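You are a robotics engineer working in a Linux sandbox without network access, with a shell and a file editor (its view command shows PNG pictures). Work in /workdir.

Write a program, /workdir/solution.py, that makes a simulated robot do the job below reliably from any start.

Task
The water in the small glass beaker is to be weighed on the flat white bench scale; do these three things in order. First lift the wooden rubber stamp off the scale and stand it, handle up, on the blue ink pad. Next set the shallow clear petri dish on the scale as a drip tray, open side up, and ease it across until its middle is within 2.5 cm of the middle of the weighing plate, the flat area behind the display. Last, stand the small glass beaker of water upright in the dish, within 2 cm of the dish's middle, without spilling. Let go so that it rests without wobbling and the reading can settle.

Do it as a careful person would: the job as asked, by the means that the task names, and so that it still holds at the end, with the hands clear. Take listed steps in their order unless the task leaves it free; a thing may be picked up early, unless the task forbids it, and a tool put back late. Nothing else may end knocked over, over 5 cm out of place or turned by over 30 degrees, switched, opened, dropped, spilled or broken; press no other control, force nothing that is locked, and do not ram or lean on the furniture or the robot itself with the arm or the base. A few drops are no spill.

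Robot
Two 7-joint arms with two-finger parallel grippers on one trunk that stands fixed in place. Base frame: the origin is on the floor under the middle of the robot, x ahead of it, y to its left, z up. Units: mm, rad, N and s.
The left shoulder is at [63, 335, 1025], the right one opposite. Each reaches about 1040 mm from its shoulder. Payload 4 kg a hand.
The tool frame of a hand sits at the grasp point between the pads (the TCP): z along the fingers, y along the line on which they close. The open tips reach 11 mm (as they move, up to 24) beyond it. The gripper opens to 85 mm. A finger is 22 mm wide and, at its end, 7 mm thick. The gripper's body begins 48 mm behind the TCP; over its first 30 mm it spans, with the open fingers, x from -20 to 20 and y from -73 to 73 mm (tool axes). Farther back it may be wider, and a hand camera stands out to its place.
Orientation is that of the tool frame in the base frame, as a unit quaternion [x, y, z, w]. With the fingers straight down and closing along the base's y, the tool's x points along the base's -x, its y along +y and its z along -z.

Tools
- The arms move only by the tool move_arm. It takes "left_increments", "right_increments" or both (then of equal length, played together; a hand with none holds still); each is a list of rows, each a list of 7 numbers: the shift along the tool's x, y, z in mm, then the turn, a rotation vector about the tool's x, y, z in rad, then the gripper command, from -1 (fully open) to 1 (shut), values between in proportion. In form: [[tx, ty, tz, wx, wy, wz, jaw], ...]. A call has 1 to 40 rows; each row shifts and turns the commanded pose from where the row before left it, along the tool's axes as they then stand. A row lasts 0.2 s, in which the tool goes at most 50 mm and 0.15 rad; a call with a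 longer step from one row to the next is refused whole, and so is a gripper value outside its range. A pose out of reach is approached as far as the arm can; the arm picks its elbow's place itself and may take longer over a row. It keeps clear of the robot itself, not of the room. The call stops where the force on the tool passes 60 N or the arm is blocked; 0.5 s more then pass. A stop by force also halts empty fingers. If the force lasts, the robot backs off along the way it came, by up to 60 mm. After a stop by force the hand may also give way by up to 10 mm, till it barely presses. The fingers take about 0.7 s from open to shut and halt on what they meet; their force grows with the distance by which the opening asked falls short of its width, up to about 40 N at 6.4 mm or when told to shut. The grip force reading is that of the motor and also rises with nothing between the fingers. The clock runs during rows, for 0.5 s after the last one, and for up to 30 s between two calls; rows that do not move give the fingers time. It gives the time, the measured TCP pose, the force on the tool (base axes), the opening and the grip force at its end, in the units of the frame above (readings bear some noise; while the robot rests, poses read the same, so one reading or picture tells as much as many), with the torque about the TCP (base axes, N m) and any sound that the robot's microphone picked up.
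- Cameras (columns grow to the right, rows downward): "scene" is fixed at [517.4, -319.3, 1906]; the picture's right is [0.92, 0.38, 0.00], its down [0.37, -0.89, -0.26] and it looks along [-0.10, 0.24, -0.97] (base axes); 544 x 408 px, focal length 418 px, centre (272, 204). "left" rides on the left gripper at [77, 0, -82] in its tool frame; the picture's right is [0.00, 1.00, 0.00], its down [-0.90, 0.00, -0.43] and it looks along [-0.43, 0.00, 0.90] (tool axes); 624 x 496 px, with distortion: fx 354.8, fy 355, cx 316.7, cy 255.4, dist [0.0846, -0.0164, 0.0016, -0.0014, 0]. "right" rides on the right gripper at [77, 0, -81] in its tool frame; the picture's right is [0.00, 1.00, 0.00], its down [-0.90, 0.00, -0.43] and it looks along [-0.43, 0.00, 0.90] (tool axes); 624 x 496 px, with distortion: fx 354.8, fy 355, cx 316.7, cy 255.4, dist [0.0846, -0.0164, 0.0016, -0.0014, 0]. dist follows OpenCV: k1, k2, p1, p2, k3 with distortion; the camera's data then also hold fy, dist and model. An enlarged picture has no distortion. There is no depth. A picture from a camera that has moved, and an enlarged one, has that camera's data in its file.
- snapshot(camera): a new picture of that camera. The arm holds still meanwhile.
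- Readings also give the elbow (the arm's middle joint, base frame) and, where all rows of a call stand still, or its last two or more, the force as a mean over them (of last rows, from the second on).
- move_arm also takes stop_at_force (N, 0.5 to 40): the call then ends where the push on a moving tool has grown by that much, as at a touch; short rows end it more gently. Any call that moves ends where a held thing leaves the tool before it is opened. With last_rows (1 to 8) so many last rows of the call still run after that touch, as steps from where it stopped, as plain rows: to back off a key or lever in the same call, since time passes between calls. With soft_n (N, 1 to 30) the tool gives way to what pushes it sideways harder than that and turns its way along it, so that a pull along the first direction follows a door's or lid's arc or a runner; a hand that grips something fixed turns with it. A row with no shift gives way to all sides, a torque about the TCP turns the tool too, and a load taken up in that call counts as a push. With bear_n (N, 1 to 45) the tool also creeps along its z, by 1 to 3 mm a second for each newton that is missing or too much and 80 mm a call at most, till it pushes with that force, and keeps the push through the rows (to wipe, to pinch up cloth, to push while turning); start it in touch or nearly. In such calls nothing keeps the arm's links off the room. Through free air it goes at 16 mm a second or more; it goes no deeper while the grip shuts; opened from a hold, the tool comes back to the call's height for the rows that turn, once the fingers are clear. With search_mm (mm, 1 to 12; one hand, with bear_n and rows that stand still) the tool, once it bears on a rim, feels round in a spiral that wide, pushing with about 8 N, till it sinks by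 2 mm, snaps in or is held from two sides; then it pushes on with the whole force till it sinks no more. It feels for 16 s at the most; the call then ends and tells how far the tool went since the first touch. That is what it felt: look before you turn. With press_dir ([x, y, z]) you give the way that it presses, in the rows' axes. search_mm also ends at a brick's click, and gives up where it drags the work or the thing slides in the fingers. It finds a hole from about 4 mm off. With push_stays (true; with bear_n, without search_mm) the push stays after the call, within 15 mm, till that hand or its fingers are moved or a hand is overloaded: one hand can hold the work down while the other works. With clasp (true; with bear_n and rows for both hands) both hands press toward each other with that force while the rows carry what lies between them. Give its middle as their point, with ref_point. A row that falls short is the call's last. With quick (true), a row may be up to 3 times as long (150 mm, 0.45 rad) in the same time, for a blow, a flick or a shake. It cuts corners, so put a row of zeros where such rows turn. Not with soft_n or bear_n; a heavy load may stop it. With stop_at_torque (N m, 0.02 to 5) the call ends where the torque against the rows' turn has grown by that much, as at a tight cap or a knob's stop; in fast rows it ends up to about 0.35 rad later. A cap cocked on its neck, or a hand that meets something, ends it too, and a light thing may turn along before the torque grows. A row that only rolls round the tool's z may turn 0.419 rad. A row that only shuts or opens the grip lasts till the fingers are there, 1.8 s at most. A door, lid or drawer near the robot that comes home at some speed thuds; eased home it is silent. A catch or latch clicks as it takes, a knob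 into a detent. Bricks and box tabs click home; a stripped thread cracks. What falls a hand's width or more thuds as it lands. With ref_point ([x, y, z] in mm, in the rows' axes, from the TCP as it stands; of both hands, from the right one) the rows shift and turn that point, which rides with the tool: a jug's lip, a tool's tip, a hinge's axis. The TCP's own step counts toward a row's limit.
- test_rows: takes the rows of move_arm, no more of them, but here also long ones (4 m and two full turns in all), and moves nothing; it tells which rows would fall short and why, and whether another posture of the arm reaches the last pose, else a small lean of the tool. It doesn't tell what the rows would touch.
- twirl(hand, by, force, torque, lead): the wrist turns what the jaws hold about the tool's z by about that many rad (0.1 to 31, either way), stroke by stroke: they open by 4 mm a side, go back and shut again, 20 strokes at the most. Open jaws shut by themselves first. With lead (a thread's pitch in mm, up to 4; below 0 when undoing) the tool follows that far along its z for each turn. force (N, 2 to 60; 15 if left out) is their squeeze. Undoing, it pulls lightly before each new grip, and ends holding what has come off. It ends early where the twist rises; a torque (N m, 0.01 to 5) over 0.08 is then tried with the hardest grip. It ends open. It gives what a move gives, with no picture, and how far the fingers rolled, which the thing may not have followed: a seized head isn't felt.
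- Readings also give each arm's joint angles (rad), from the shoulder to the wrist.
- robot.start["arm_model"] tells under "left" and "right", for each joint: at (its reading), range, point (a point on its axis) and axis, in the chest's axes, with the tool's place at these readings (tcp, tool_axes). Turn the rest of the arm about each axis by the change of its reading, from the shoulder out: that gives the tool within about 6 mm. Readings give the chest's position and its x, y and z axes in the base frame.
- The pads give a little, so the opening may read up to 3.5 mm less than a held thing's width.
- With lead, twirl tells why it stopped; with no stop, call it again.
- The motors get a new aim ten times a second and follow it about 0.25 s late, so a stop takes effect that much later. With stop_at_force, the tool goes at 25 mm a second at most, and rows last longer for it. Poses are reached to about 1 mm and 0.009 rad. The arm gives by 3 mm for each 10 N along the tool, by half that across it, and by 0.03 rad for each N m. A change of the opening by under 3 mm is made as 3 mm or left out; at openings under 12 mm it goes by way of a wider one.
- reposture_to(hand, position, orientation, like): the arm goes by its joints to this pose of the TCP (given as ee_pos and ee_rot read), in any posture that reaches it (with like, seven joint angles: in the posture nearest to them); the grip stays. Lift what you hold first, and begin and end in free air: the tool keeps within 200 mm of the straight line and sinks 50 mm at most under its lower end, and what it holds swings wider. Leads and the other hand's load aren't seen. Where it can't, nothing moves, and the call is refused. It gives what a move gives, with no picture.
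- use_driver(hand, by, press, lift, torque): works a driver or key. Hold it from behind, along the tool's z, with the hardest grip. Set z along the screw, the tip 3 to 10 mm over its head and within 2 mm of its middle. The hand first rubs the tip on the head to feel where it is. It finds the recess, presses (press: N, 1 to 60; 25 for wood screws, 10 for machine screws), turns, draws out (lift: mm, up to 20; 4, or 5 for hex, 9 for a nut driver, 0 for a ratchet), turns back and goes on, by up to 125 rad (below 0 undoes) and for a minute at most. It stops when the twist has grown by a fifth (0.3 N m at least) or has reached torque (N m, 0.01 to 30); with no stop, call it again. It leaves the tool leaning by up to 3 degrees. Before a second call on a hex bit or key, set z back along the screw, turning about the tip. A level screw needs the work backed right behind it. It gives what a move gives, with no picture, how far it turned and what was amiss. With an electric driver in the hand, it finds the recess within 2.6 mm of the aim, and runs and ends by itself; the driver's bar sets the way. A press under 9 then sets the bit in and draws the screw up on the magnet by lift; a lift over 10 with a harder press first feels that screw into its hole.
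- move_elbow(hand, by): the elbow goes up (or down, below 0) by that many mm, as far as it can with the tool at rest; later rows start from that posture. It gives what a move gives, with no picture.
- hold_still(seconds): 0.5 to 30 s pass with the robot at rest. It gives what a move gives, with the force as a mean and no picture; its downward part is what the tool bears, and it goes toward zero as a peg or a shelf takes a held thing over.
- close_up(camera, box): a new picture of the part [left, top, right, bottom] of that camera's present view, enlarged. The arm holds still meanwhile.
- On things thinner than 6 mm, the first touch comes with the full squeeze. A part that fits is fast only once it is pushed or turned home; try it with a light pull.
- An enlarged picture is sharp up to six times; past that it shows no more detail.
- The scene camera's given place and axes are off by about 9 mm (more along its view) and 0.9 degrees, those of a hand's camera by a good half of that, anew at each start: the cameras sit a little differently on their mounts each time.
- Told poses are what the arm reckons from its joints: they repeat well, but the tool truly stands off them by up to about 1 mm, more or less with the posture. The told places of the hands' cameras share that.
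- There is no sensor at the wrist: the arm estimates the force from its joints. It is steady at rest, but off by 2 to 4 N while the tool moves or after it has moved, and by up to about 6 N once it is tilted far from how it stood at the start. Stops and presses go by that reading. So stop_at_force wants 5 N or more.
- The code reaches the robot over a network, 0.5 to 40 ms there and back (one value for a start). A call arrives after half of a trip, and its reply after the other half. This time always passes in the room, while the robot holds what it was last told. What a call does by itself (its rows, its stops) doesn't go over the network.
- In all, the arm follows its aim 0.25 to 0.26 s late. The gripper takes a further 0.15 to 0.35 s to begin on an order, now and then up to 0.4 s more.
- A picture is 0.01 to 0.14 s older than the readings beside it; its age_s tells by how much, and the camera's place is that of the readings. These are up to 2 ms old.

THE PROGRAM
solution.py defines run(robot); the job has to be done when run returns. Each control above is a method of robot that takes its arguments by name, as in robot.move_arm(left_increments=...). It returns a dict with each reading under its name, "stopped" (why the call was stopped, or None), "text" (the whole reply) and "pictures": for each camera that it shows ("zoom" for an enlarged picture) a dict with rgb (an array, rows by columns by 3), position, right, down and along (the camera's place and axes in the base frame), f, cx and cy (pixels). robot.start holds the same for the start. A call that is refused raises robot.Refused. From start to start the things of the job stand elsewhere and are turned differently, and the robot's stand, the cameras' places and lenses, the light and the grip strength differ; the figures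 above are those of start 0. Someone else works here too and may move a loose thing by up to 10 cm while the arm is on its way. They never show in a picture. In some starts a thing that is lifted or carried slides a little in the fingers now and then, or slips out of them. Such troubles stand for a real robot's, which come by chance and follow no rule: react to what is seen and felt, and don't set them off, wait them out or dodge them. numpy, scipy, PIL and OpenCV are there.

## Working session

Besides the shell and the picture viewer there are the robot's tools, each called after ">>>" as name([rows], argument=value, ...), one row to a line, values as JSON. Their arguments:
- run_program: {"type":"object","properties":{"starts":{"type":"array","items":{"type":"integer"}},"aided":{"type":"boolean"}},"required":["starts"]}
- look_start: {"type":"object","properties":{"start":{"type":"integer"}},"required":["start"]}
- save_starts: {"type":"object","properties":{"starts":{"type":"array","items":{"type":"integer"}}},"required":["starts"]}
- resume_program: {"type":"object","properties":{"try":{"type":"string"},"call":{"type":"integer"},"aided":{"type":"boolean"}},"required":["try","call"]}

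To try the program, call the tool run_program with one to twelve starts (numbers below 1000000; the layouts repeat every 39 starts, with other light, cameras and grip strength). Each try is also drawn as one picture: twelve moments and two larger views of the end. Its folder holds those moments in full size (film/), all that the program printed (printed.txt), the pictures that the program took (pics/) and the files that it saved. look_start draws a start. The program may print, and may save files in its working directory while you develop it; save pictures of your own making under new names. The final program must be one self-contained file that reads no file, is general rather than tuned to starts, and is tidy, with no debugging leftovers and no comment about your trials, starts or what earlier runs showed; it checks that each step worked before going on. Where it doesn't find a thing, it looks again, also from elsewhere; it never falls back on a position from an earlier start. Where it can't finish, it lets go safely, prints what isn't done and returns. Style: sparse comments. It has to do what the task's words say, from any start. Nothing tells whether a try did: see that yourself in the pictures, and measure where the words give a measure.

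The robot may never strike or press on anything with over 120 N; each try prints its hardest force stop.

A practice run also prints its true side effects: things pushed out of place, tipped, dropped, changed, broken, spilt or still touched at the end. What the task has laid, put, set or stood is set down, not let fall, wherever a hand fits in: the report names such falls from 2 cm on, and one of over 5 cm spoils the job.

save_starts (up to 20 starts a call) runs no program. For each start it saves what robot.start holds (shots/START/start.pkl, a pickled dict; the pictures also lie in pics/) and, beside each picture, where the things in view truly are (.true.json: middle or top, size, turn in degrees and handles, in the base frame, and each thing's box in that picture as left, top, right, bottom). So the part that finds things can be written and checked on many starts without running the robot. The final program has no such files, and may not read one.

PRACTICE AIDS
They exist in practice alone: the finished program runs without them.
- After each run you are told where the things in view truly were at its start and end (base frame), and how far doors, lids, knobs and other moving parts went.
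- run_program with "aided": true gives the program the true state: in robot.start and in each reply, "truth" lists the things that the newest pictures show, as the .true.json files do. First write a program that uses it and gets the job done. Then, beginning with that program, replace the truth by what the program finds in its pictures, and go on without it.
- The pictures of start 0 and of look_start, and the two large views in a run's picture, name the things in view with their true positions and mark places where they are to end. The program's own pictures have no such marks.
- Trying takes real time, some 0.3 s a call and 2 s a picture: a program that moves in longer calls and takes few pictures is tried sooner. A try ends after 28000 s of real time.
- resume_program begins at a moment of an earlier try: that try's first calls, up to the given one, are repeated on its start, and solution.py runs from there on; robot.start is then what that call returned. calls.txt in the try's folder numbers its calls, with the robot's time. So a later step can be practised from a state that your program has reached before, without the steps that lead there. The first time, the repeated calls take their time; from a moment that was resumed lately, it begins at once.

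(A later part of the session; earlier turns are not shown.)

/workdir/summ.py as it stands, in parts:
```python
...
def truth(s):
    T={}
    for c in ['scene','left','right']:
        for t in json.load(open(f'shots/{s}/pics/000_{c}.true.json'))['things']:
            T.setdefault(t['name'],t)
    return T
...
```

View /workdir/v/a.png

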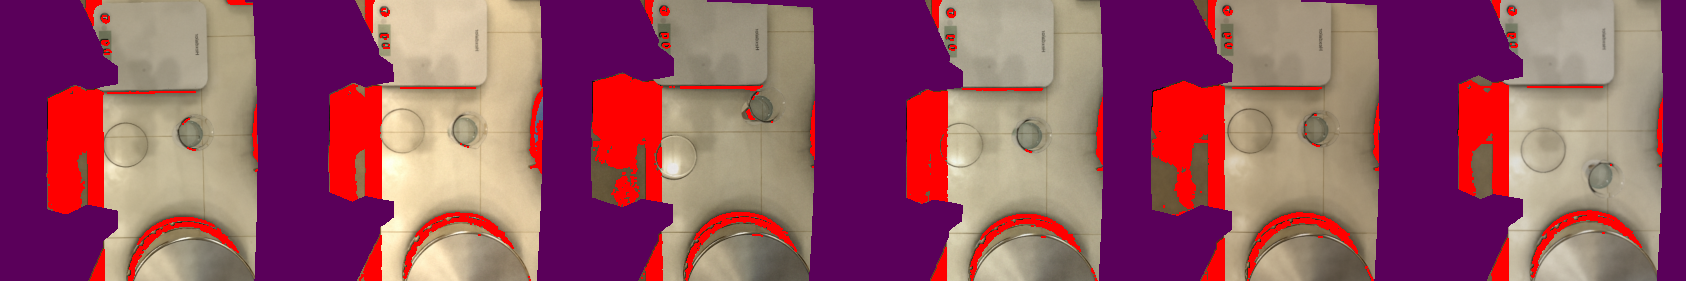

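```bash
cd /workdir && ls && cat vis_cam.py
```

```text
aided2.py
cal0.py
data.py
kin.py
mont.py
mounts.pkl
o1.txt
pics
runs
shots
solution.py
start0
summ.py
t_cal.py
t_col.py
t_det.py
t_h.py
t_o.py
t_p.py
v
vis_cam.py
vis_find.py
import cv2
import numpy as np
from numpy.lib.stride_tricks import sliding_window_view
from scipy import ndimage, optimize
from scipy.spatial.transform import Rotation as Rot


def at(xy, z):
    return np.array([xy[0], xy[1], z], float)


def unit(angle):
    return np.array([np.cos(angle), np.sin(angle)])


def wrap(angle, period=2 * np.pi):
    return (angle + period / 2) % period - period / 2


def tip_reach(gap):
    """How far the finger tips stand beyond the TCP at this opening."""
    return 24 - 13 * (max(gap, 0) / 85) ** 2.5


def sample(image, uv):
    return ndimage.map_coordinates(image, [uv[..., 1], uv[..., 0]], order=1, mode="nearest")


def tones(rgb):
    """Brightness, red over green and red over blue, all logarithmic."""
    log = np.log(rgb + 8)
    return np.dstack([log.mean(2), log[..., 0] - log[..., 1], log[..., 0] - log[..., 2]])


def ramp(x, zero, one):
    return np.clip((x - zero) / (one - zero), 0, 1)


class View:
    """A picture with its camera; `mount` corrects a hand camera's place and roll."""

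    def __init__(self, pic, mount=np.zeros(4), tool=None):
        self.pic = pic
        told = np.array([pic["right"], pic["down"], pic["along"]], float)
        self.pos = np.array(pic["position"], float) + mount[:3] @ told
        self.axes = Rot.from_rotvec([0, 0, mount[3]]).as_matrix() @ told
        self.rgb = np.asarray(pic["rgb"], np.float32)
        self.clear = np.ones(self.rgb.shape[:2], np.uint8)
        if tool is not None:
            self.hide_fingers(*tool)
        tone = tones(self.rgb[::4, ::4])[self.clear[::4, ::4] > 0]
        self.white = np.median(tone[tone[:, 0] >= np.percentile(tone[:, 0], 50)], axis=0)

    def project(self, points):
        q = (points - self.pos) @ self.axes.T
        depth = np.maximum(q[..., 2], 1.0)
        x, y = np.clip(q[..., 0] / depth, -1.5, 1.5), np.clip(q[..., 1] / depth, -1.5, 1.5)
        k1, k2, p1, p2, k3 = self.pic.get("dist", np.zeros(5))
        r2 = x * x + y * y
        gain = 1 + r2 * (k1 + r2 * (k2 + r2 * k3))
        u = x * gain + 2 * p1 * x * y + p2 * (r2 + 2 * x * x)
        v = y * gain + p1 * (r2 + 2 * y * y) + 2 * p2 * x * y
        f = self.pic["f"]
        return np.stack([self.pic["cx"] + f * u, self.pic["cy"] + self.pic.get("fy", f) * v], -1)

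    def hide(self, points):
        hull = cv2.convexHull(self.project(points).astype(np.int32))
        cv2.fillConvexPoly(self.clear, hull, 0)

    def hide_fingers(self, pos, rot, gap):
        tip, inner = tip_reach(gap) + 1, gap / 2 - 1
        pad = [(12, inner, tip), (12, inner + 10, tip), (12, inner, tip - 39), (12, inner + 10, tip - 39)]
        link = [(8, inner + 17, tip - 10), (8, inner + 5, tip - 10), (16, inner + 32, tip - 45),
                (21, inner + 3, tip - 45), (21, 75, -48), (21, 12, -55)]
        for part in (pad, link):
            for side in (1, -1):
                corners = [(s * x, side * y, z) for x, y, z in part for s in (1, -1)]
                self.hide(rot.apply(corners) + pos)
        self.hide(rot.apply([(x, y, z) for x in (-25, 25) for y in (-30, 30) for z in (-47, -60)]) + pos)

    def onto(self, point, z):
        """Where the line of sight through `point` meets the height z."""
        return (self.pos + (point - self.pos) * (z - self.pos[2]) / (point[2] - self.pos[2]))[:2]


def fit_mount(pic, pos, rot, gap):
    """A hand camera's mounting error, from where the open fingers show in its picture."""
    tip, inner = tip_reach(gap), gap / 2
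    edges = [((11, inner + 1.5, tip), (11, inner + 6, tip), (0, 0, 1), 8),
             ((8, inner, tip), (-7, inner, tip), (0, -1, 0), 12),
             ((-11, inner, tip - 4), (-11, inner, tip - 30), (-1, 0, 0), 16),
             ((11, inner + 7.5, tip - 1), (11, inner + 7.5, tip - 6), (0, 1, 0), 5)]
    points, outward = [], []
    for side in (1, -1):
        for a, b, out, n in edges:
            points += list(np.linspace(a, b, n) * (1, side, 1))
            outward += [np.multiply(out, (1, side, 1))] * n
    points, outward = rot.apply(points) + pos, rot.apply(outward)
    view = View(pic)
    light = np.log(view.rgb.mean(2) + 15)
    uv = view.project(points)
    tangent = np.gradient(uv, axis=0)
    last = np.cumsum([e[3] for e in edges] * 2) - 1
    tangent[last], tangent[last[:-1] + 1] = tangent[last - 1], tangent[last[:-1] + 2]
    normal = tangent[:, ::-1] * (1, -1) / np.linalg.norm(tangent, axis=1)[:, None]
    normal *= np.sign(((view.project(points + outward) - uv) * normal).sum(1))[:, None]

    def contrast(seen, image, reach):
        step = sample(image, seen + reach * normal) - sample(image, seen - reach * normal)
        return np.tanh(step / 0.8).mean(-1)

    grid = np.mgrid[-18:18.1:1, -18:18.1:1, -22:22.1:2].reshape(3, -1).T
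    coarse = contrast(view.project(points - (grid @ view.axes)[:, None]), cv2.GaussianBlur(light, (0, 0), 1.5), 3)
    guess = np.append(grid[np.argmax(coarse)], 0)

    def misfit(m, image, reach):
        turned = view.pos + (points - m[:3] @ view.axes - view.pos) @ view.axes.T @ Rot.from_rotvec(
            [0, 0, m[3] / 50]).as_matrix().T @ view.axes
        return -contrast(view.project(turned), image, reach)

    for image, reach in ((cv2.GaussianBlur(light, (0, 0), 1.5), 2), (cv2.GaussianBlur(view.rgb.mean(2) / 60, (0, 0), 1), 1)):
        guess, cost = climb(lambda m: misfit(m, image, reach), guess, 0.5)
    return guess / (1, 1, 1, 50), -misfit(guess, light, 3)


def climb(cost, start, size):
    start = np.asarray(start, float)
    simplex = np.vstack([start, start + np.eye(len(start)) * size])
    best = optimize.minimize(cost, start, method="Nelder-Mead",
                             options={"initial_simplex": simplex, "xatol": 0.03, "fatol": 1e-4})
    return best.x, best.fun
```

```bash
cd /workdir && cat vis_find.py
```

```text
class Plan:
    """A view redrawn as seen from straight above, true to scale at the height z."""

    def __init__(self, view, z, centre, half, step):
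        n = int(half / step)
        self.step = step
        self.origin = np.asarray(centre[:2], float) - n * step
        self.xy = self.origin + step * np.dstack(np.meshgrid(np.arange(2 * n + 1), np.arange(2 * n + 1)))
        uv = view.project(np.dstack([self.xy, np.full(self.xy.shape[:2], float(z))])).astype(np.float32)
        blur = 0.35 * step * view.pic["f"] / max(view.pos[2] - z, 50)
        rgb = cv2.GaussianBlur(view.rgb, (0, 0), max(blur, 0.6))
        self.rgb = cv2.remap(rgb, uv, None, cv2.INTER_LINEAR, borderMode=cv2.BORDER_REPLICATE)
        self.seen = cv2.erode(cv2.remap(view.clear, uv, None, cv2.INTER_NEAREST), np.ones((3, 3))).astype(np.float32)
        self.tone = np.float32(tones(self.rgb) - view.white)
        self.cues = {}

    def cue(self, name):
        if name not in self.cues:
            self.cues[name] = self.edges() if name == "edge" else CUES[name](*np.moveaxis(self.tone, 2, 0)) * self.seen
        return self.cues[name]

    def edges(self):
        """Edge strength (up to 1) with twice the edge's direction as its complex angle."""
        slope = (cv2.Sobel(self.tone, cv2.CV_32F, 1, 0) + 1j * cv2.Sobel(self.tone, cv2.CV_32F, 0, 1)) / 8
        square = (slope ** 2).sum(2)
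        real, imag, power = (cv2.GaussianBlur(x, (0, 0), 1.0) for x in (square.real, square.imag, (abs(slope) ** 2).sum(2)))
        return (real + 1j * imag) / (power + 0.014 ** 2) * self.seen


CUES = {
    "light": lambda v, rg, rb: ramp(v, -0.6, -0.3),
    "dark": lambda v, rg, rb: ramp(v, -0.4, -0.8),
    "ink": lambda v, rg, rb: ramp(rb, -0.18, -0.32) * ramp(v, -0.2, -0.5),
    "green": lambda v, rg, rb: ramp(rg, 0.0, -0.05) * ramp(v, -0.9, -0.6) * ramp(rb, -0.45, -0.3),
    "knob": lambda v, rg, rb: ramp(v, -0.45, -0.7) * ramp(rg, 0.08, 0.18) * ramp(rb, 0.85, 0.65),
    "block": lambda v, rg, rb: ramp(v, -1.1, -0.85) * ramp(rg, 0.4, 0.3) * ramp(rb, 0.25, 0.4),
    "wood": lambda v, rg, rb: ramp(rg, 0.07, 0.15) * ramp(rb, 0.95, 0.8),
}


def circle(radius, centre=0):
    normal = np.exp(2j * np.pi * np.arange(int(4 * radius)) / int(4 * radius))
    return centre + radius * normal, normal


def outline(length, width, corner=0.0, centre=0):
    points, normals = [], []
    for turn, (a, b) in enumerate([(length, width), (width, length)] * 2):
        side = a / 2 + 1j * np.arange(-b / 2 + corner + 1, b / 2 - corner, 1.5)
        arc = np.exp(1j * np.linspace(0, np.pi / 2, int(corner)))
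        points += [side * 1j ** turn, (a / 2 - corner + 1j * (b / 2 - corner) + corner * arc) * 1j ** turn]
        normals += [np.full(len(side), 1j ** turn), arc * 1j ** turn]
    return centre + np.concatenate(points), np.concatenate(normals)


def patch(length, width, centre=0):
    x, y = np.meshgrid(np.linspace(-0.5, 0.5, int(length / 2.5) + 1), np.linspace(-0.5, 0.5, int(width / 2.5) + 1))
    return centre + (length * x + 1j * width * y).ravel(), None


def ring(inner, outer, centre=0):
    points = patch(2 * outer, 2 * outer)[0]
    return centre + points[(abs(points) >= inner) & (abs(points) <= outer)], None


class Shape:
    """How a thing looks from above: parts of (cue, weight, height over its foot, (points, normals))."""

    def __init__(self, name, period, least, parts):
        self.name, self.period, self.least, self.parts = name, period, least, parts
        self.radius = max(abs(part[3][0]).max() for part in parts)
        self.total = sum(part[1] for part in parts if part[1] > 0)


SCALE = Shape("scale", 2 * np.pi, 0.5, [
    ("edge", 3, 18, outline(218, 168, 18)), ("edge", 1, 18, outline(23.5, 60, centre=-85)),
    ("edge", 0.7, 18, circle(9, -85.5 - 55j)), ("dark", 0.5, 18, ring(5, 7.5, -85.5 - 55j)),
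    ("green", 0.7, 18, patch(18, 54, -85)), ("dark", -1.5, 18, patch(160, 150, 20))])
PAD = Shape("ink pad", np.pi, 0.5, [
    ("edge", 1, 11, outline(109, 74)), ("ink", 1, 12, outline(100, 65)), ("ink", 0.5, 12, outline(86, 51)),
    ("ink", -1.5, 12, outline(124, 89))])
STAMP = Shape("stamp", np.pi, 0.5, [
    ("knob", 1, 66, ring(0, 11)), ("edge", 1, 66, circle(13.7)), ("edge", 1, 19, outline(61, 28)),
    ("block", 0.7, 19, patch(10, 22, 23)), ("block", 0.7, 19, patch(10, 22, -23)),
    ("wood", 0.5, 19, patch(54, 22)), ("wood", -1.5, 12, outline(84, 52))])
DISH = Shape("dish", 0, 0.4, [("edge", 1, 13, circle(43))])
BEAKER = Shape("beaker", 0, 0.4, [
    ("edge", 1, 35, circle(23.5)), ("green", 1, 35, ring(0, 20)), ("green", -0.8, 35, ring(29, 36))])


class Find:
    def __init__(self, shape, xy, yaw, foot, score):
        self.shape, self.xy, self.yaw, self.foot, self.score = shape, np.asarray(xy, float), yaw, foot, score

    def point(self, offset):
        spot = offset * np.exp(1j * self.yaw)
        return self.xy + (spot.real, spot.imag)

    def local(self, xy):
        return (np.asarray(xy)[..., :2] - self.xy) @ (1, 1j) * np.exp(-1j * self.yaw)


def plans_for(view, shape, foot, centre, half, step):
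    return {z: Plan(view, foot + z, centre, half, step) for z in {part[2] for part in shape.parts}}


def search(view, shape, foot, centre, within):
    """The best match of the shape on a coarse grid, at most `within` from `centre`."""
    step = 3.0 if shape.radius > 60 else 2.0
    n, margin = int(within / step), int(shape.radius / step) + 2
    plans = plans_for(view, shape, foot, centre, (n + margin + 0.5) * step, step)
    xy = next(iter(plans.values())).xy[margin:-margin, margin:-margin]
    outside = np.linalg.norm(xy - centre[:2], axis=2) > within
    best = Find(shape, centre[:2], 0, foot, -1)
    for yaw in np.linspace(0, shape.period, int(shape.period * shape.radius / step / 2.5) + 1, endpoint=False):
        score = np.zeros(outside.shape, np.float32)
        for cue, weight, z, (points, normals) in shape.parts:
            some = slice(None, None, len(points) // (50 if shape.period else 100) + 1)
            cells = np.round(points[some] * np.exp(1j * yaw) / step) + margin * (1 + 1j)
            cells = cells.imag.astype(int), cells.real.astype(int)
            values = sliding_window_view(plans[z].cue(cue), outside.shape)[cells]
            seen = sliding_window_view(plans[z].seen, outside.shape)[cells].mean(0)
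            if cue == "edge":
                values = (values * np.complex64(np.conj(normals[some] * np.exp(1j * yaw)) ** 2)[:, None, None]).real
            score += weight / shape.total * values.mean(0) / np.maximum(seen, 0.6)
        score[outside] = -1
        if score.max() > best.score:
            best = Find(shape, xy.reshape(-1, 2)[np.argmax(score)], yaw, foot, score.max())
    return best


def refine(view, guess):
    shape = guess.shape
    step = max(0.8, 0.9 * (view.pos[2] - guess.foot) / view.pic["f"])
    plans = plans_for(view, shape, guess.foot, guess.xy, shape.radius + 15, step)

    def score(q):
        turn = np.exp(1j * (guess.yaw + q[2] / shape.radius * bool(shape.period)))
        result = 0
        for cue, weight, z, (points, normals) in shape.parts:
            spots = points * turn
            cells = (np.c_[spots.real, spots.imag] + guess.xy + q[:2] - plans[z].origin) / step
            values = sample(plans[z].cue(cue), cells)
            if cue == "edge":
                values = (values * np.conj(normals * turn) ** 2).real
            result += weight * values.mean() / max(sample(plans[z].seen, cells).mean(), 0.6)
        return result / shape.total

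    q, cost = climb(lambda q: -score(q), np.zeros(3), 1.5)
    return Find(shape, guess.xy + q[:2], guess.yaw + q[2] / shape.radius * bool(shape.period), guess.foot, -cost)


def detect(view, shape, feet, centre, within):
    """The best match of the shape, standing at any of the heights `feet`."""
    return max((refine(view, search(view, shape, foot, np.asarray(centre, float), within)) for foot in feet),
               key=lambda find: find.score)
```

```bash
cd /workdir && cat aided2.py && cat data.py t_det.py summ.py mont.py kin.py
```

```text
import numpy as np, pickle, cv2
from scipy.spatial.transform import Rotation as Rot

def lean(head,tilt): return Rot.from_euler('z',head)*Rot.from_euler('y',-np.radians(tilt))*Rot.from_quat([1,0,0,0])
def wrap(a,p=np.pi): return (a+p/2)%p-p/2
LOG=[];TXT=[]
T={}
def log(*a): TXT.append(' '.join(map(str,a)))
class Lost(Exception): pass
class Arm:
    def __init__(s, robot, side, st):
        s.robot, s.side, s.st = robot, side, st
        s.jaw=-1; s.cp,s.cr=s.pos,s.rot; s.holding=False
        s.sh=np.array([63,335 if side=='left' else -335.])
    @property
    def pos(s): return np.array(s.st['r'][s.side+'_ee_pos'],float)
    @property
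    def rot(s): return Rot.from_quat(s.st['r'][s.side+'_ee_rot'])
    def head(s,p): d=p[:2]-s.sh; return np.arctan2(d[1],d[0])
    def send(s,rows,tag='',**kw):
        r=s.robot.move_arm(**{s.side+'_increments':[[float(v) for v in x] for x in rows]},**kw)
        s.st['r']=r
        extra=[l for l in r['text'].split('\n') if not l.startswith(('left_','right_','time','chest','left joints','right joints'))]
        log(f"{r['time']:.1f}",s.side[0],tag,s.pos,'F',r[s.side+'_wrist_force'],'gap',r[s.side+'_finger_gap'],r[s.side+'_grip_force'],*extra)
        if extra and 'changed by as much' not in extra[0]: print(tag,s.pos,extra[0][:170])
        if r['stopped'] or np.linalg.norm(s.cp-s.pos)>3 or (s.cr.inv()*s.rot).magnitude()>0.02: s.cp,s.cr=s.pos,s.rot
        if s.holding and r['stopped'] and 'changed by as much' not in r['stopped']:
            s.holding=False; s.look('lost'); raise Lost()
        return r
    def go(s,p,R=None,step=40,tag='',smooth=False,**kw):
        p0,R0=s.cp,s.cr
        R=R0 if R is None else R
        dv=(R0.inv()*R).as_rotvec()
        n=max(1,np.linalg.norm(p-p0)/step,np.linalg.norm(dv)/0.13)
        n=int(min(40,np.ceil(n*(1.55 if smooth else 1))))
        u=np.linspace(0,1,n+1)
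        if smooth:u=u*u*(3-2*u)
        rows=[]
        for i in range(n):
            Ri=R0*Rot.from_rotvec(dv*u[i]);du=u[i+1]-u[i]
            rows.append([*Ri.inv().apply((np.array(p)-p0)*du),*(dv*du),s.jaw])
        s.cp,s.cr=np.array(p,float),R
        return s.send(rows,tag,**kw)
    def flip(s):
        a=-np.pi*np.sign(s.st['r'][s.side+'_joint angles'][6])*(1 if s.side=='left' else -1)
        s.cr=s.cr*Rot.from_rotvec([0,0,a])
        s.send([[0,0,0,0,0,a/8,s.jaw]]*8,'flip')
    def grip(s,gap,n=1):
        s.jaw=float(np.clip(1-2*gap/85,-1,1)); 
        if gap>0:s.holding=False
        return s.send([[0]*6+[s.jaw]]*n,f'grip{gap}')
    def look(s,tag,cam=None):
        cam=cam or s.side
        r=s.robot.snapshot(camera=cam)
        for t in r['truth']:
            if t['name'] in NAMES:
                o=T.get(t['name'])
                if o is None or np.linalg.norm(np.subtract(o['centre'],t['centre']))>1.5 or o['tilt']!=t['tilt']:
                    log('      >',tag,t['name'],t['centre'],t['yaw'],t['tilt'],'rel',np.round(t['centre']-s.pos))
                    if o and (not s.holding or tag=='lost') and np.linalg.norm(np.subtract(o['centre'],t['centre']))>12 and 'done' not in tag and 'eased' not in tag: print('MOVED',tag,t['name'],o['centre'],t['centre'],t['tilt'],'tcp',s.pos)
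                T[t['name']]=t
        p=dict(r['pictures'][cam]); p['rgb']=cv2.imencode('.png',p['rgb'])[1]
        LOG.append(dict(tag=tag,cam=cam,pic=p,pos=s.pos,quat=s.rot.as_quat(),gap=s.st['r'][s.side+'_finger_gap'],truth={k:v for k,v in T.items()},seen=[t['name'] for t in r['truth']]))
NAMES=['rubber stamp','ink pad','petri dish','small beaker','bench scale']
def P(xy,z): return np.array([xy[0],xy[1],z],float)
c=lambda n:np.array(T[n]['centre'])
yaw=lambda n:np.radians(T[n]['yaw'])
def run(robot):
    try: job(robot)
    finally:
        pickle.dump(LOG,open('log.pkl','wb'));open('log.txt','w').write('\n'.join(TXT))
def approach(A,name,poses,tag):
    for _ in range(4):
        s=c(name)
        for k,(p,R,step) in enumerate(poses(s)):
            A.go(p,R,step=step,tag=f'{tag}{k}');A.look(f'{tag}_{k}')
            if np.linalg.norm(c(name)-s)>3:
                A.go(P(A.pos,max(A.pos[2],1030)));break
        else: return s
def stamp(R):
    h=R.head(c('rubber stamp'));Rg=lean(h,28);ax=Rg.apply([0,0,1])
    s=approach(R,'rubber stamp',lambda s:[(P(s,s[2]+19)-ax*d,Rg,st) for d,st in [(90,40),(45,20),(0,8)]],'stamp')
    R.grip(0,2);R.holding=True;R.look('stamp_grip')
    R.go(P(s,1000),step=5,tag='lift');R.look('stamp_lift')
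    turn=wrap(yaw('ink pad')-yaw('rubber stamp'))
    for _ in range(3):
        p=c('ink pad');h2=R.head(p);h2+=np.clip(wrap(h+turn-h2),-.8,.8)
        R.go(P(p,1000),lean(h2,28),step=25,smooth=True,tag='carry');R.look('stamp_carry')
        if np.linalg.norm(c('ink pad')-p)<3:break
    R.go(P(p,970),step=1.5,stop_at_force=6,tag='set');R.look('stamp_set')
    R.grip(85,2)
    R.go(R.cp-R.cr.apply([0,0,90]),step=20);R.look('stamp_done')
def dish(L):
    L.grip(30)
    h=-0.25;Rg=lean(h,11)
    def off(d):
        n=np.array([-np.sin(h),np.cos(h),0])
        return n*43*(1 if np.linalg.norm((d+70*n-c('small beaker'))[:2])>70 else -1)-P(Rg.apply([0,0,18]),0)
    d=approach(L,'petri dish',lambda d:[(P(d+off(d),z),Rg,st) for z,st in [(1020,40),(960,20)]],'dish')
    o=off(d)
    L.go(P(d+o,925),step=1.5,stop_at_force=6,tag='touch');
    L.go(L.pos+[0,0,1.2],tag='back');L.look('dish_at')
    z=L.pos[2]
    L.grip(0,2);L.holding=True;L.look('dish_grip')
    L.go(P(d+o,z+32),step=5,smooth=True,tag='lift');L.look('dish_lift')
    pan=c('bench scale')+[18,0,0];n=np.array([-np.sin(h),np.cos(h),0])
    L.go(P(pan+o+n*30,z+32),step=20,smooth=True,tag='carry');L.look('dish_carry')
    L.go(P(L.pos,z+8),step=1.5,stop_at_force=6,tag='set');L.look('dish_set')
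    L.go(L.pos+[0,0,1],tag='back')
    L.grip(14,2);L.look('dish_rel')
    L.go(P(pan+o-n*5,L.cp[2]),step=3,tag='ease');L.look('dish_eased')
    L.go(L.cp+n*4)
    L.go(P(L.cp,1010),step=15);L.grip(85)
    L.go(P(pan-[40,0,0],1040),lean(h,25));L.look('dish_done')
def beaker(L):
    h=L.head(c('small beaker'));Rg=lean(h,35);ax=Rg.apply([0,0,1])
    b=approach(L,'small beaker',lambda s:[(P(s,s[2]+8)-ax*d,Rg,st) for d,st in [(110,40),(60,20),(0,8)]],'beaker')
    L.grip(0,2);L.holding=True;L.look('beaker_grip')
    L.go(P(b,1000),step=6,smooth=True,tag='lift');L.look('beaker_lift')
    for _ in range(3):
        d=c('petri dish')
        L.go(P(d,1000),lean(L.head(d),35),step=15,smooth=True,tag='carry');L.look('beaker_carry')
        if np.linalg.norm(c('petri dish')-d)<3:break
    L.go(P(d,965),step=1.5,stop_at_force=6,tag='set');L.look('beaker_set')
    L.grip(85,2)
    L.go(L.cp-L.cr.apply([0,0,100]),step=15);L.look('done')
def job(robot):
    st={'r':robot.start}
    T.update({t['name']:t for t in robot.start['truth'] if t['name'] in NAMES})
    L,R=Arm(robot,'left',st),Arm(robot,'right',st)
    L.go(P([400,330],1160));L.flip()
    R.go(P([400,-330],1160));R.flip()
    R.look('scene','scene')
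    sc=c('bench scale')
    R.go(P(sc[:2]+[-50,-270],1150),lean(0,25));R.look('pad_far')
    R.go(P(sc[:2]+[-50,0],1130),lean(0.3,28));R.look('scale_far')
    def attempt(f,A,name):
        for _ in range(3):
            try: return f(A)
            except Lost:
                A.grip(85);A.go(P(A.pos-[40,0,0],1060));A.look('after_lost')
                if T[name]['tilt']>20: print('TIPPED',name);return
    attempt(stamp,R,'rubber stamp')
    R.go(P([400,-380],1150),lean(0,20))
    L.go(P(sc[:2]+[-50,190],1150),lean(0,25));L.look('glass_far')
    L.go(P(sc[:2]+[-50,0],1130),lean(-0.3,28));L.look('scale_far2')
    attempt(dish,L,'petri dish')
    attempt(beaker,L,'small beaker')
    L.go(P([400,330],1150),lean(0,20));L.look('end_done','scene')
import pickle,cv2,numpy as np,glob
def load(run):
    L=pickle.load(open(f'runs/{run}/log.pkl','rb'))
    for e in L: e['pic']['rgb']=cv2.imdecode(e['pic']['rgb'],1); e['run']=run
    return L
import sys,time
from data import *
exec(open('vis_cam.py').read()+'\n'+open('vis_find.py').read())
np.set_printoptions(precision=2,suppress=True,linewidth=170)
M=pickle.load(open('mounts.pkl','rb'))
def view(e): return View(e['pic'],M[e['run'],e['cam']],(e['pos'],Rot.from_quat(e['quat']),e['gap']))
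CASES={'bench scale':(SCALE,9,['scale_far','scale_far2','stamp_0','dish_done','dish_carry','done']),'ink pad':(PAD,6,['pad_far','stamp_carry','stamp_done']),
 'rubber stamp':(STAMP,38,['scale_far','stamp_0','stamp_1','stamp_done']),'petri dish':(DISH,7,['glass_far','dish_0','dish_1','dish_done','done']),'small beaker':(BEAKER,37,['glass_far','beaker_0','beaker_1','beaker_2','beaker_lift','done'])}
if __name__=='__main__':
 runs=[load(x.split('/')[1]) for x in sorted(glob.glob('runs/006_*'))]
 for name,(shape,h,tags) in CASES.items():
  if len(sys.argv)>1 and not any(a in name for a in sys.argv[1:]):continue
  for tag in tags:
    o=[];t0=time.time()
    for L in runs:
      for e in L:
        if e['tag']!=tag:continue
        T=e['truth'][name]
        if T['tilt']>20:continue
        c=np.array(T['centre']);v=view(e)
        f=detect(v,shape,[c[2]-h],c[:2]+[20,-20],100)
        dy=np.degrees(wrap(f.yaw-np.radians(T['yaw']+(90 if 'scale' in name else 0)),shape.period)) if shape.period else 0
        # best false match
        v.hide(np.array([at(c[:2]+shape.radius*1.05*unit(a),z) for a in np.arange(20)*.315 for z in (c[2]-h,c[2]+h)]))
        g=detect(v,shape,[c[2]-h],c[:2],250) if tag==tags[0] or not shape.period else Find(shape,c[:2],0,0,0)
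        o.append([*(f.xy-c[:2]),dy,f.score,g.score])
    o=np.array(o)
    print(name,tag,len(o),'mean',o[:,:2].mean(0),'maxerr',abs(o[:,:3]).max(0),'score',np.percentile(o[:,3],[0,50]),'false',o[:,4].max().round(2),'t',round((time.time()-t0)/len(o),1),flush=True)
import pickle,json,sys,numpy as np,glob
def truth(s):
    T={}
    for c in ['scene','left','right']:
        for t in json.load(open(f'shots/{s}/pics/000_{c}.true.json'))['things']:
            T.setdefault(t['name'],t)
    return T
if __name__=='__main__':
  for s in map(int,sys.argv[1:]):
    d=pickle.load(open(f'shots/{s}/start.pkl','rb'))
    T=truth(s)
    print(s,'L',d['left_ee_pos'],'R',d['right_ee_pos'],'chest',d['chest position'],'cam',d['pictures']['scene']['position'],d['pictures']['scene']['f'],d['pictures']['scene']['rgb'].shape, d['pictures']['left']['f'])
    for n in ['rubber stamp','ink pad','petri dish','small beaker','bench scale','bench scale pan']:
        t=T.get(n)
        if t: print('    ',n,t.get('centre',t.get('top')),t['size'],t['yaw'])
        else: print('    ',n,'MISSING')
    print('     others',[ (n,t.get('centre')) for n,t in T.items() if n not in ['rubber stamp','ink pad','petri dish','small beaker','bench scale','bench scale pan','bench scale tare button']])
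import sys,cv2,numpy as np
def mont(files,cols,out,w=None,labels=None):
    ims=[cv2.imread(f) if isinstance(f,str) else f for f in files]
    if w: ims=[cv2.resize(i,(w,int(i.shape[0]*w/i.shape[1])),interpolation=cv2.INTER_AREA if w<i.shape[1] else cv2.INTER_CUBIC) for i in ims]
    H=max(i.shape[0] for i in ims);W=max(i.shape[1] for i in ims)
    rows=(len(ims)+cols-1)//cols
    M=np.zeros((rows*H,cols*W,3),np.uint8)
    for k,i in enumerate(ims):
        i=i.copy()
        if labels: cv2.putText(i,str(labels[k]),(4,16),cv2.FONT_HERSHEY_SIMPLEX,0.55,(0,255,255),2)
        M[k//cols*H:k//cols*H+i.shape[0],k%cols*W:k%cols*W+i.shape[1]]=i
    cv2.imwrite(out,M)
import numpy as np, pickle
from scipy.spatial.transform import Rotation as Rot
from scipy.optimize import least_squares
class Kin:
    def __init__(s,m,chest):
        s.at=np.array(m['at']);s.pt=np.array(m['point']);s.ax=np.array(m['axis']);s.ax/=np.linalg.norm(s.ax,axis=1)[:,None]
        s.tcp=np.array(m['tcp']);s.R=np.array(m['tool_axes']).T;s.rng=np.array(m['range']);s.chest=np.array(chest)
    def fk(s,q):
        R=np.eye(3);t=np.zeros(3);pts=[]
        for i in range(7):
            pts.append(R@s.pt[i]+t+s.chest)
            Ri=Rot.from_rotvec(s.ax[i]*(q[i]-s.at[i])).as_matrix()
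            t=t+R@(s.pt[i]-Ri@s.pt[i]);R=R@Ri
        return R@s.tcp+t+s.chest,R@s.R,np.array(pts)
    def ik(s,p,R,q0=None,m=0.03):
        q0=s.at if q0 is None else q0
        def f(q):
            a,b,_=s.fk(q);return np.r_[a-p,300*Rot.from_matrix(b.T@R).as_rotvec(),0.3*(q-q0)]
        r=least_squares(f,np.clip(q0,s.rng[:,0]+m+1e-3,s.rng[:,1]-m-1e-3),bounds=(s.rng[:,0]+m,s.rng[:,1]-m))
        return r.x,np.linalg.norm(r.fun[:6])
```

```bash
cd /workdir && python summ.py 0 1 && python - <<'E'
from summ import truth
import numpy as np
for s in range(39):
    T=truth(s)
    def g(n):
        t=T.get(n)
        return (np.array(t['centre']),t['yaw']) if t else (np.full(3,np.nan),np.nan)
    sc,sy=g('bench scale')
    print(s,sc[:2],sy,*[f"{n[:6]} {np.round((g(n)[0]-sc)[:2]).tolist()} {g(n)[1]}" for n in ['rubber stamp','ink pad','petri dish','small beaker']])
E
ls runs runs/006_start0 runs/006_start0/film | head -60
```

```text
0 L [341.4, 158.3, 1237.8] R [416.5, -194.9, 1162.1] chest [-0.1, 0.0, 1025.0] cam [ 517.4 -319.3 1906. ] 417.5 (408, 544, 3) 354.8
     rubber stamp [561.0, -24.0, 966.0] [62.0, 30.0, 77.0] 137.0
     ink pad [527.0, -350.0, 916.0] [110.0, 75.0, 12.0] -52.0
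     petri dish [513.0, 166.0, 917.0] [88.0, 88.0, 14.0] 57.0
     small beaker [636.0, 189.0, 947.0] [57.0, 56.0, 73.0] 8.0
     bench scale [570.0, 0.0, 919.0] [170.0, 220.0, 18.0] -90.0
     bench scale pan [588.0, 0.0, 928.0] [146.0, 140.0] -90.0
     others [('long wing bolt', [755.0, -197.0, 965.0]), ('long bolt tray', [785.0, -230.0, 918.0])]
1 L [341.5, 158.2, 1199.2] R [353.5, -128.0, 1161.8] chest [0.0, -0.1, 1024.9] cam [ 413.  -200.  1844.9] 485.7 (408, 544, 3) 354.8
     rubber stamp [647.0, 19.0, 966.0] [62.0, 30.0, 77.0] 149.0
     ink pad [575.0, -196.0, 916.0] [110.0, 75.0, 12.0] 29.0
     petri dish [570.0, 190.0, 917.0] [88.0, 88.0, 14.0] -90.0
     small beaker [687.0, 172.0, 947.0] [57.0, 56.0, 73.0] -71.0
     bench scale [620.0, 0.0, 919.0] [170.0, 220.0, 18.0] -90.0
     bench scale pan [638.0, 0.0, 928.0] [146.0, 140.0] -90.0
     others []
0 [570.   0.] -90.0 rubber [-9.0, -24.0] 137.0 ink pa [-43.0, -350.0] -52.0 petri  [-57.0, 166.0] 57.0 small  [66.0, 189.0] 8.0
1 [620.   0.] -90.0 rubber [27.0, 19.0] 149.0 ink pa [-45.0, -196.0] 29.0 petri  [-50.0, 190.0] -90.0 small  [67.0, 172.0] -71.0
2 [620. -50.] -90.0 rubber [21.0, -46.0] -69.0 ink pa [-55.0, -286.0] 143.0 petri  [-53.0, 172.0] -67.0 small  [62.0, 173.0] 158.0
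3 [620.  50.] -90.0 rubber [-47.0, 1.0] 174.0 ink pa [-62.0, -402.0] 152.0 petri  [-69.0, 223.0] -62.0 small  [88.0, 135.0] -83.0
4 [570. -50.] -90.0 rubber [39.0, -54.0] -35.0 ink pa [-63.0, -261.0] 75.0 petri  [-68.0, 197.0] -158.0 small  [58.0, 179.0] -55.0
5 [670.  50.] -90.0 rubber [-44.0, 33.0] -147.0 ink pa [59.0, -278.0] -8.0 petri  [-43.0, 171.0] -149.0 small  [75.0, 170.0] -56.0
6 [670.   0.] -90.0 rubber [-40.0, -10.0] -22.0 ink pa [45.0, -321.0] 88.0 petri  [-26.0, 212.0] 70.0 small  [75.0, 256.0] -8.0
7 [570. -50.] -90.0 rubber [-19.0, 27.0] 54.0 ink pa [86.0, -239.0] -89.0 petri  [-35.0, 157.0] -109.0 small  [76.0, 216.0] 89.0
8 [670.  50.] -90.0 rubber [-59.0, -32.0] 178.0 ink pa [4.0, -429.0] -18.0 petri  [-31.0, 161.0] 108.0 small  [95.0, 229.0] -83.0
9 [570.   0.] -90.0 rubber [-6.0, -10.0] 55.0 ink pa [-44.0, -173.0] 57.0 petri  [-23.0, 177.0] -70.0 small  [102.0, 245.0] 10.0
10 [620.   0.] -90.0 rubber [75.0, -2.0] 117.0 ink pa [-39.0, -260.0] -14.0 petri  [-68.0, 221.0] -160.0 small  [91.0, 240.0] -38.0
11 [570.   0.] -90.0 rubber [-59.0, 32.0] -4.0 ink pa [-69.0, -201.0] 63.0 petri  [-56.0, 217.0] 176.0 small  [81.0, 167.0] -21.0
12 [570. -50.] -90.0 rubber [7.0, 17.0] -148.0 ink pa [-75.0, -257.0] -1.0 petri  [-67.0, 209.0] 24.0 small  [42.0, 220.0] 173.0
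13 [670.   0.] -90.0 rubber [-40.0, 6.0] -113.0 ink pa [-33.0, -215.0] 33.0 petri  [-66.0, 169.0] 62.0 small  [85.0, 229.0] 22.0
14 [570.   0.] -90.0 rubber [-10.0, 37.0] -114.0 ink pa [-71.0, -349.0] -173.0 petri  [-67.0, 200.0] -113.0 small  [71.0, 182.0] 118.0
15 [570. -50.] -90.0 rubber [-5.0, 16.0] -133.0 ink pa [26.0, -257.0] -115.0 petri  [-31.0, 203.0] 104.0 small  [100.0, 163.0] 98.0
16 [570.   0.] -90.0 rubber [17.0, -42.0] 20.0 ink pa [-16.0, -340.0] 152.0 petri  [-66.0, 176.0] -97.0 small  [42.0, 153.0] 84.0
17 [620.  50.] -90.0 rubber [-23.0, -40.0] 54.0 ink pa [30.0, -327.0] 12.0 petri  [-46.0, 230.0] 14.0 small  [94.0, 186.0] 85.0
18 [570.  50.] -90.0 rubber [33.0, -47.0] -130.0 ink pa [19.0, -210.0] 118.0 petri  [-50.0, 190.0] -90.0 small  [69.0, 239.0] 102.0
19 [670.   0.] -90.0 rubber [13.0, 22.0] 171.0 ink pa [-60.0, -236.0] 52.0 petri  [-36.0, 212.0] -142.0 small  [102.0, 253.0] -78.0
20 [570. -50.] -90.0 rubber [10.0, -48.0] -27.0 ink pa [-42.0, -204.0] -66.0 petri  [-42.0, 217.0] -40.0 small  [96.0, 181.0] 178.0
21 [670.  50.] -90.0 rubber [84.0, 2.0] -143.0 ink pa [-84.0, -276.0] 121.0 petri  [-64.0, 225.0] 49.0 small  [89.0, 168.0] 115.0
22 [570.   0.] -90.0 rubber [77.0, -28.0] -125.0 ink pa [27.0, -411.0] 117.0 petri  [-63.0, 178.0] 163.0 small  [84.0, 240.0] 67.0
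23 [570. -50.] -90.0 rubber [83.0, 23.0] 84.0 ink pa [-58.0, -195.0] 142.0 petri  [-28.0, 170.0] -10.0 small  [74.0, 169.0] -84.0
24 [620.   0.] -90.0 rubber [45.0, 36.0] 178.0 ink pa [59.0, -224.0] 106.0 petri  [-46.0, 205.0] 163.0 small  [77.0, 161.0] -71.0
25 [570. -50.] -90.0 rubber [-20.0, -50.0] 62.0 ink pa [42.0, -185.0] -44.0 petri  [-51.0, 206.0] -162.0 small  [51.0, 186.0] 179.0
26 [570.   0.] -90.0 rubber [-18.0, 1.0] -62.0 ink pa [-29.0, -383.0] -148.0 petri  [-18.0, 226.0] -92.0 small  [98.0, 229.0] -94.0
27 [570.  50.] -90.0 rubber [-46.0, -16.0] -96.0 ink pa [6.0, -404.0] -50.0 petri  [-29.0, 151.0] -7.0 small  [71.0, 193.0] 91.0
28 [620. -50.] -90.0 rubber [-17.0, 55.0] -160.0 ink pa [-40.0, -407.0] -40.0 petri  [-40.0, 220.0] -132.0 small  [77.0, 180.0] 130.0
29 [570.   0.] -90.0 rubber [62.0, -11.0] 59.0 ink pa [13.0, -396.0] 166.0 petri  [-65.0, 213.0] 132.0 small  [97.0, 154.0] -6.0
30 [620.   0.] -90.0 rubber [50.0, 62.0] -21.0 ink pa [-83.0, -232.0] 38.0 petri  [-51.0, 219.0] 139.0 small  [65.0, 222.0] -60.0
31 [620. -50.] -90.0 rubber [25.0, 26.0] 66.0 ink pa [-24.0, -339.0] -116.0 petri  [-66.0, 227.0] -57.0 small  [72.0, 169.0] 129.0
32 [620.  50.] -90.0 rubber [71.0, 18.0] 157.0 ink pa [-32.0, -360.0] 129.0 petri  [-66.0, 173.0] 114.0 small  [56.0, 133.0] -169.0
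33 [620.   0.] -90.0 rubber [-45.0, 45.0] 132.0 ink pa [13.0, -213.0] 85.0 petri  [-43.0, 223.0] 79.0 small  [85.0, 148.0] -104.0
34 [620.   0.] -90.0 rubber [-44.0, -29.0] -25.0 ink pa [-13.0, -272.0] -46.0 petri  [-32.0, 205.0] -21.0 small  [92.0, 148.0] -127.0
35 [570.   0.] -90.0 rubber [70.0, 19.0] -171.0 ink pa [-22.0, -415.0] -101.0 petri  [-65.0, 222.0] 18.0 small  [57.0, 238.0] -58.0
36 [620.   0.] -90.0 rubber [-13.0, 35.0] -147.0 ink pa [27.0, -191.0] 115.0 petri  [-39.0, 162.0] 115.0 small  [65.0, 248.0] -101.0
37 [570.   0.] -90.0 rubber [-2.0, 8.0] -51.0 ink pa [-59.0, -368.0] -101.0 petri  [-50.0, 190.0] -90.0 small  [68.0, 236.0] -55.0
38 [620. -50.] -90.0 rubber [-19.0, 23.0] 138.0 ink pa [21.0, -324.0] 42.0 petri  [-61.0, 147.0] 173.0 small  [-18.0, 249.0] -105.0
runs:
003_start0
004_start0
005_start0
005_start21
006_start0
006_start1
006_start2
006_start3
006_start4
006_start5
006_start6
006_start8

runs/006_start0:
calls.txt
film
film.png
log.pkl
log.txt
pics
printed.txt
solution.py

runs/006_start0/film:
00_0s.png
01_11s.png
02_11s.png
03_23s.png
04_34s.png
05_40s.png
06_53s.png
07_59s.png
08_70s.png
09_85s.png
10_91s.png
11_91s.png
```

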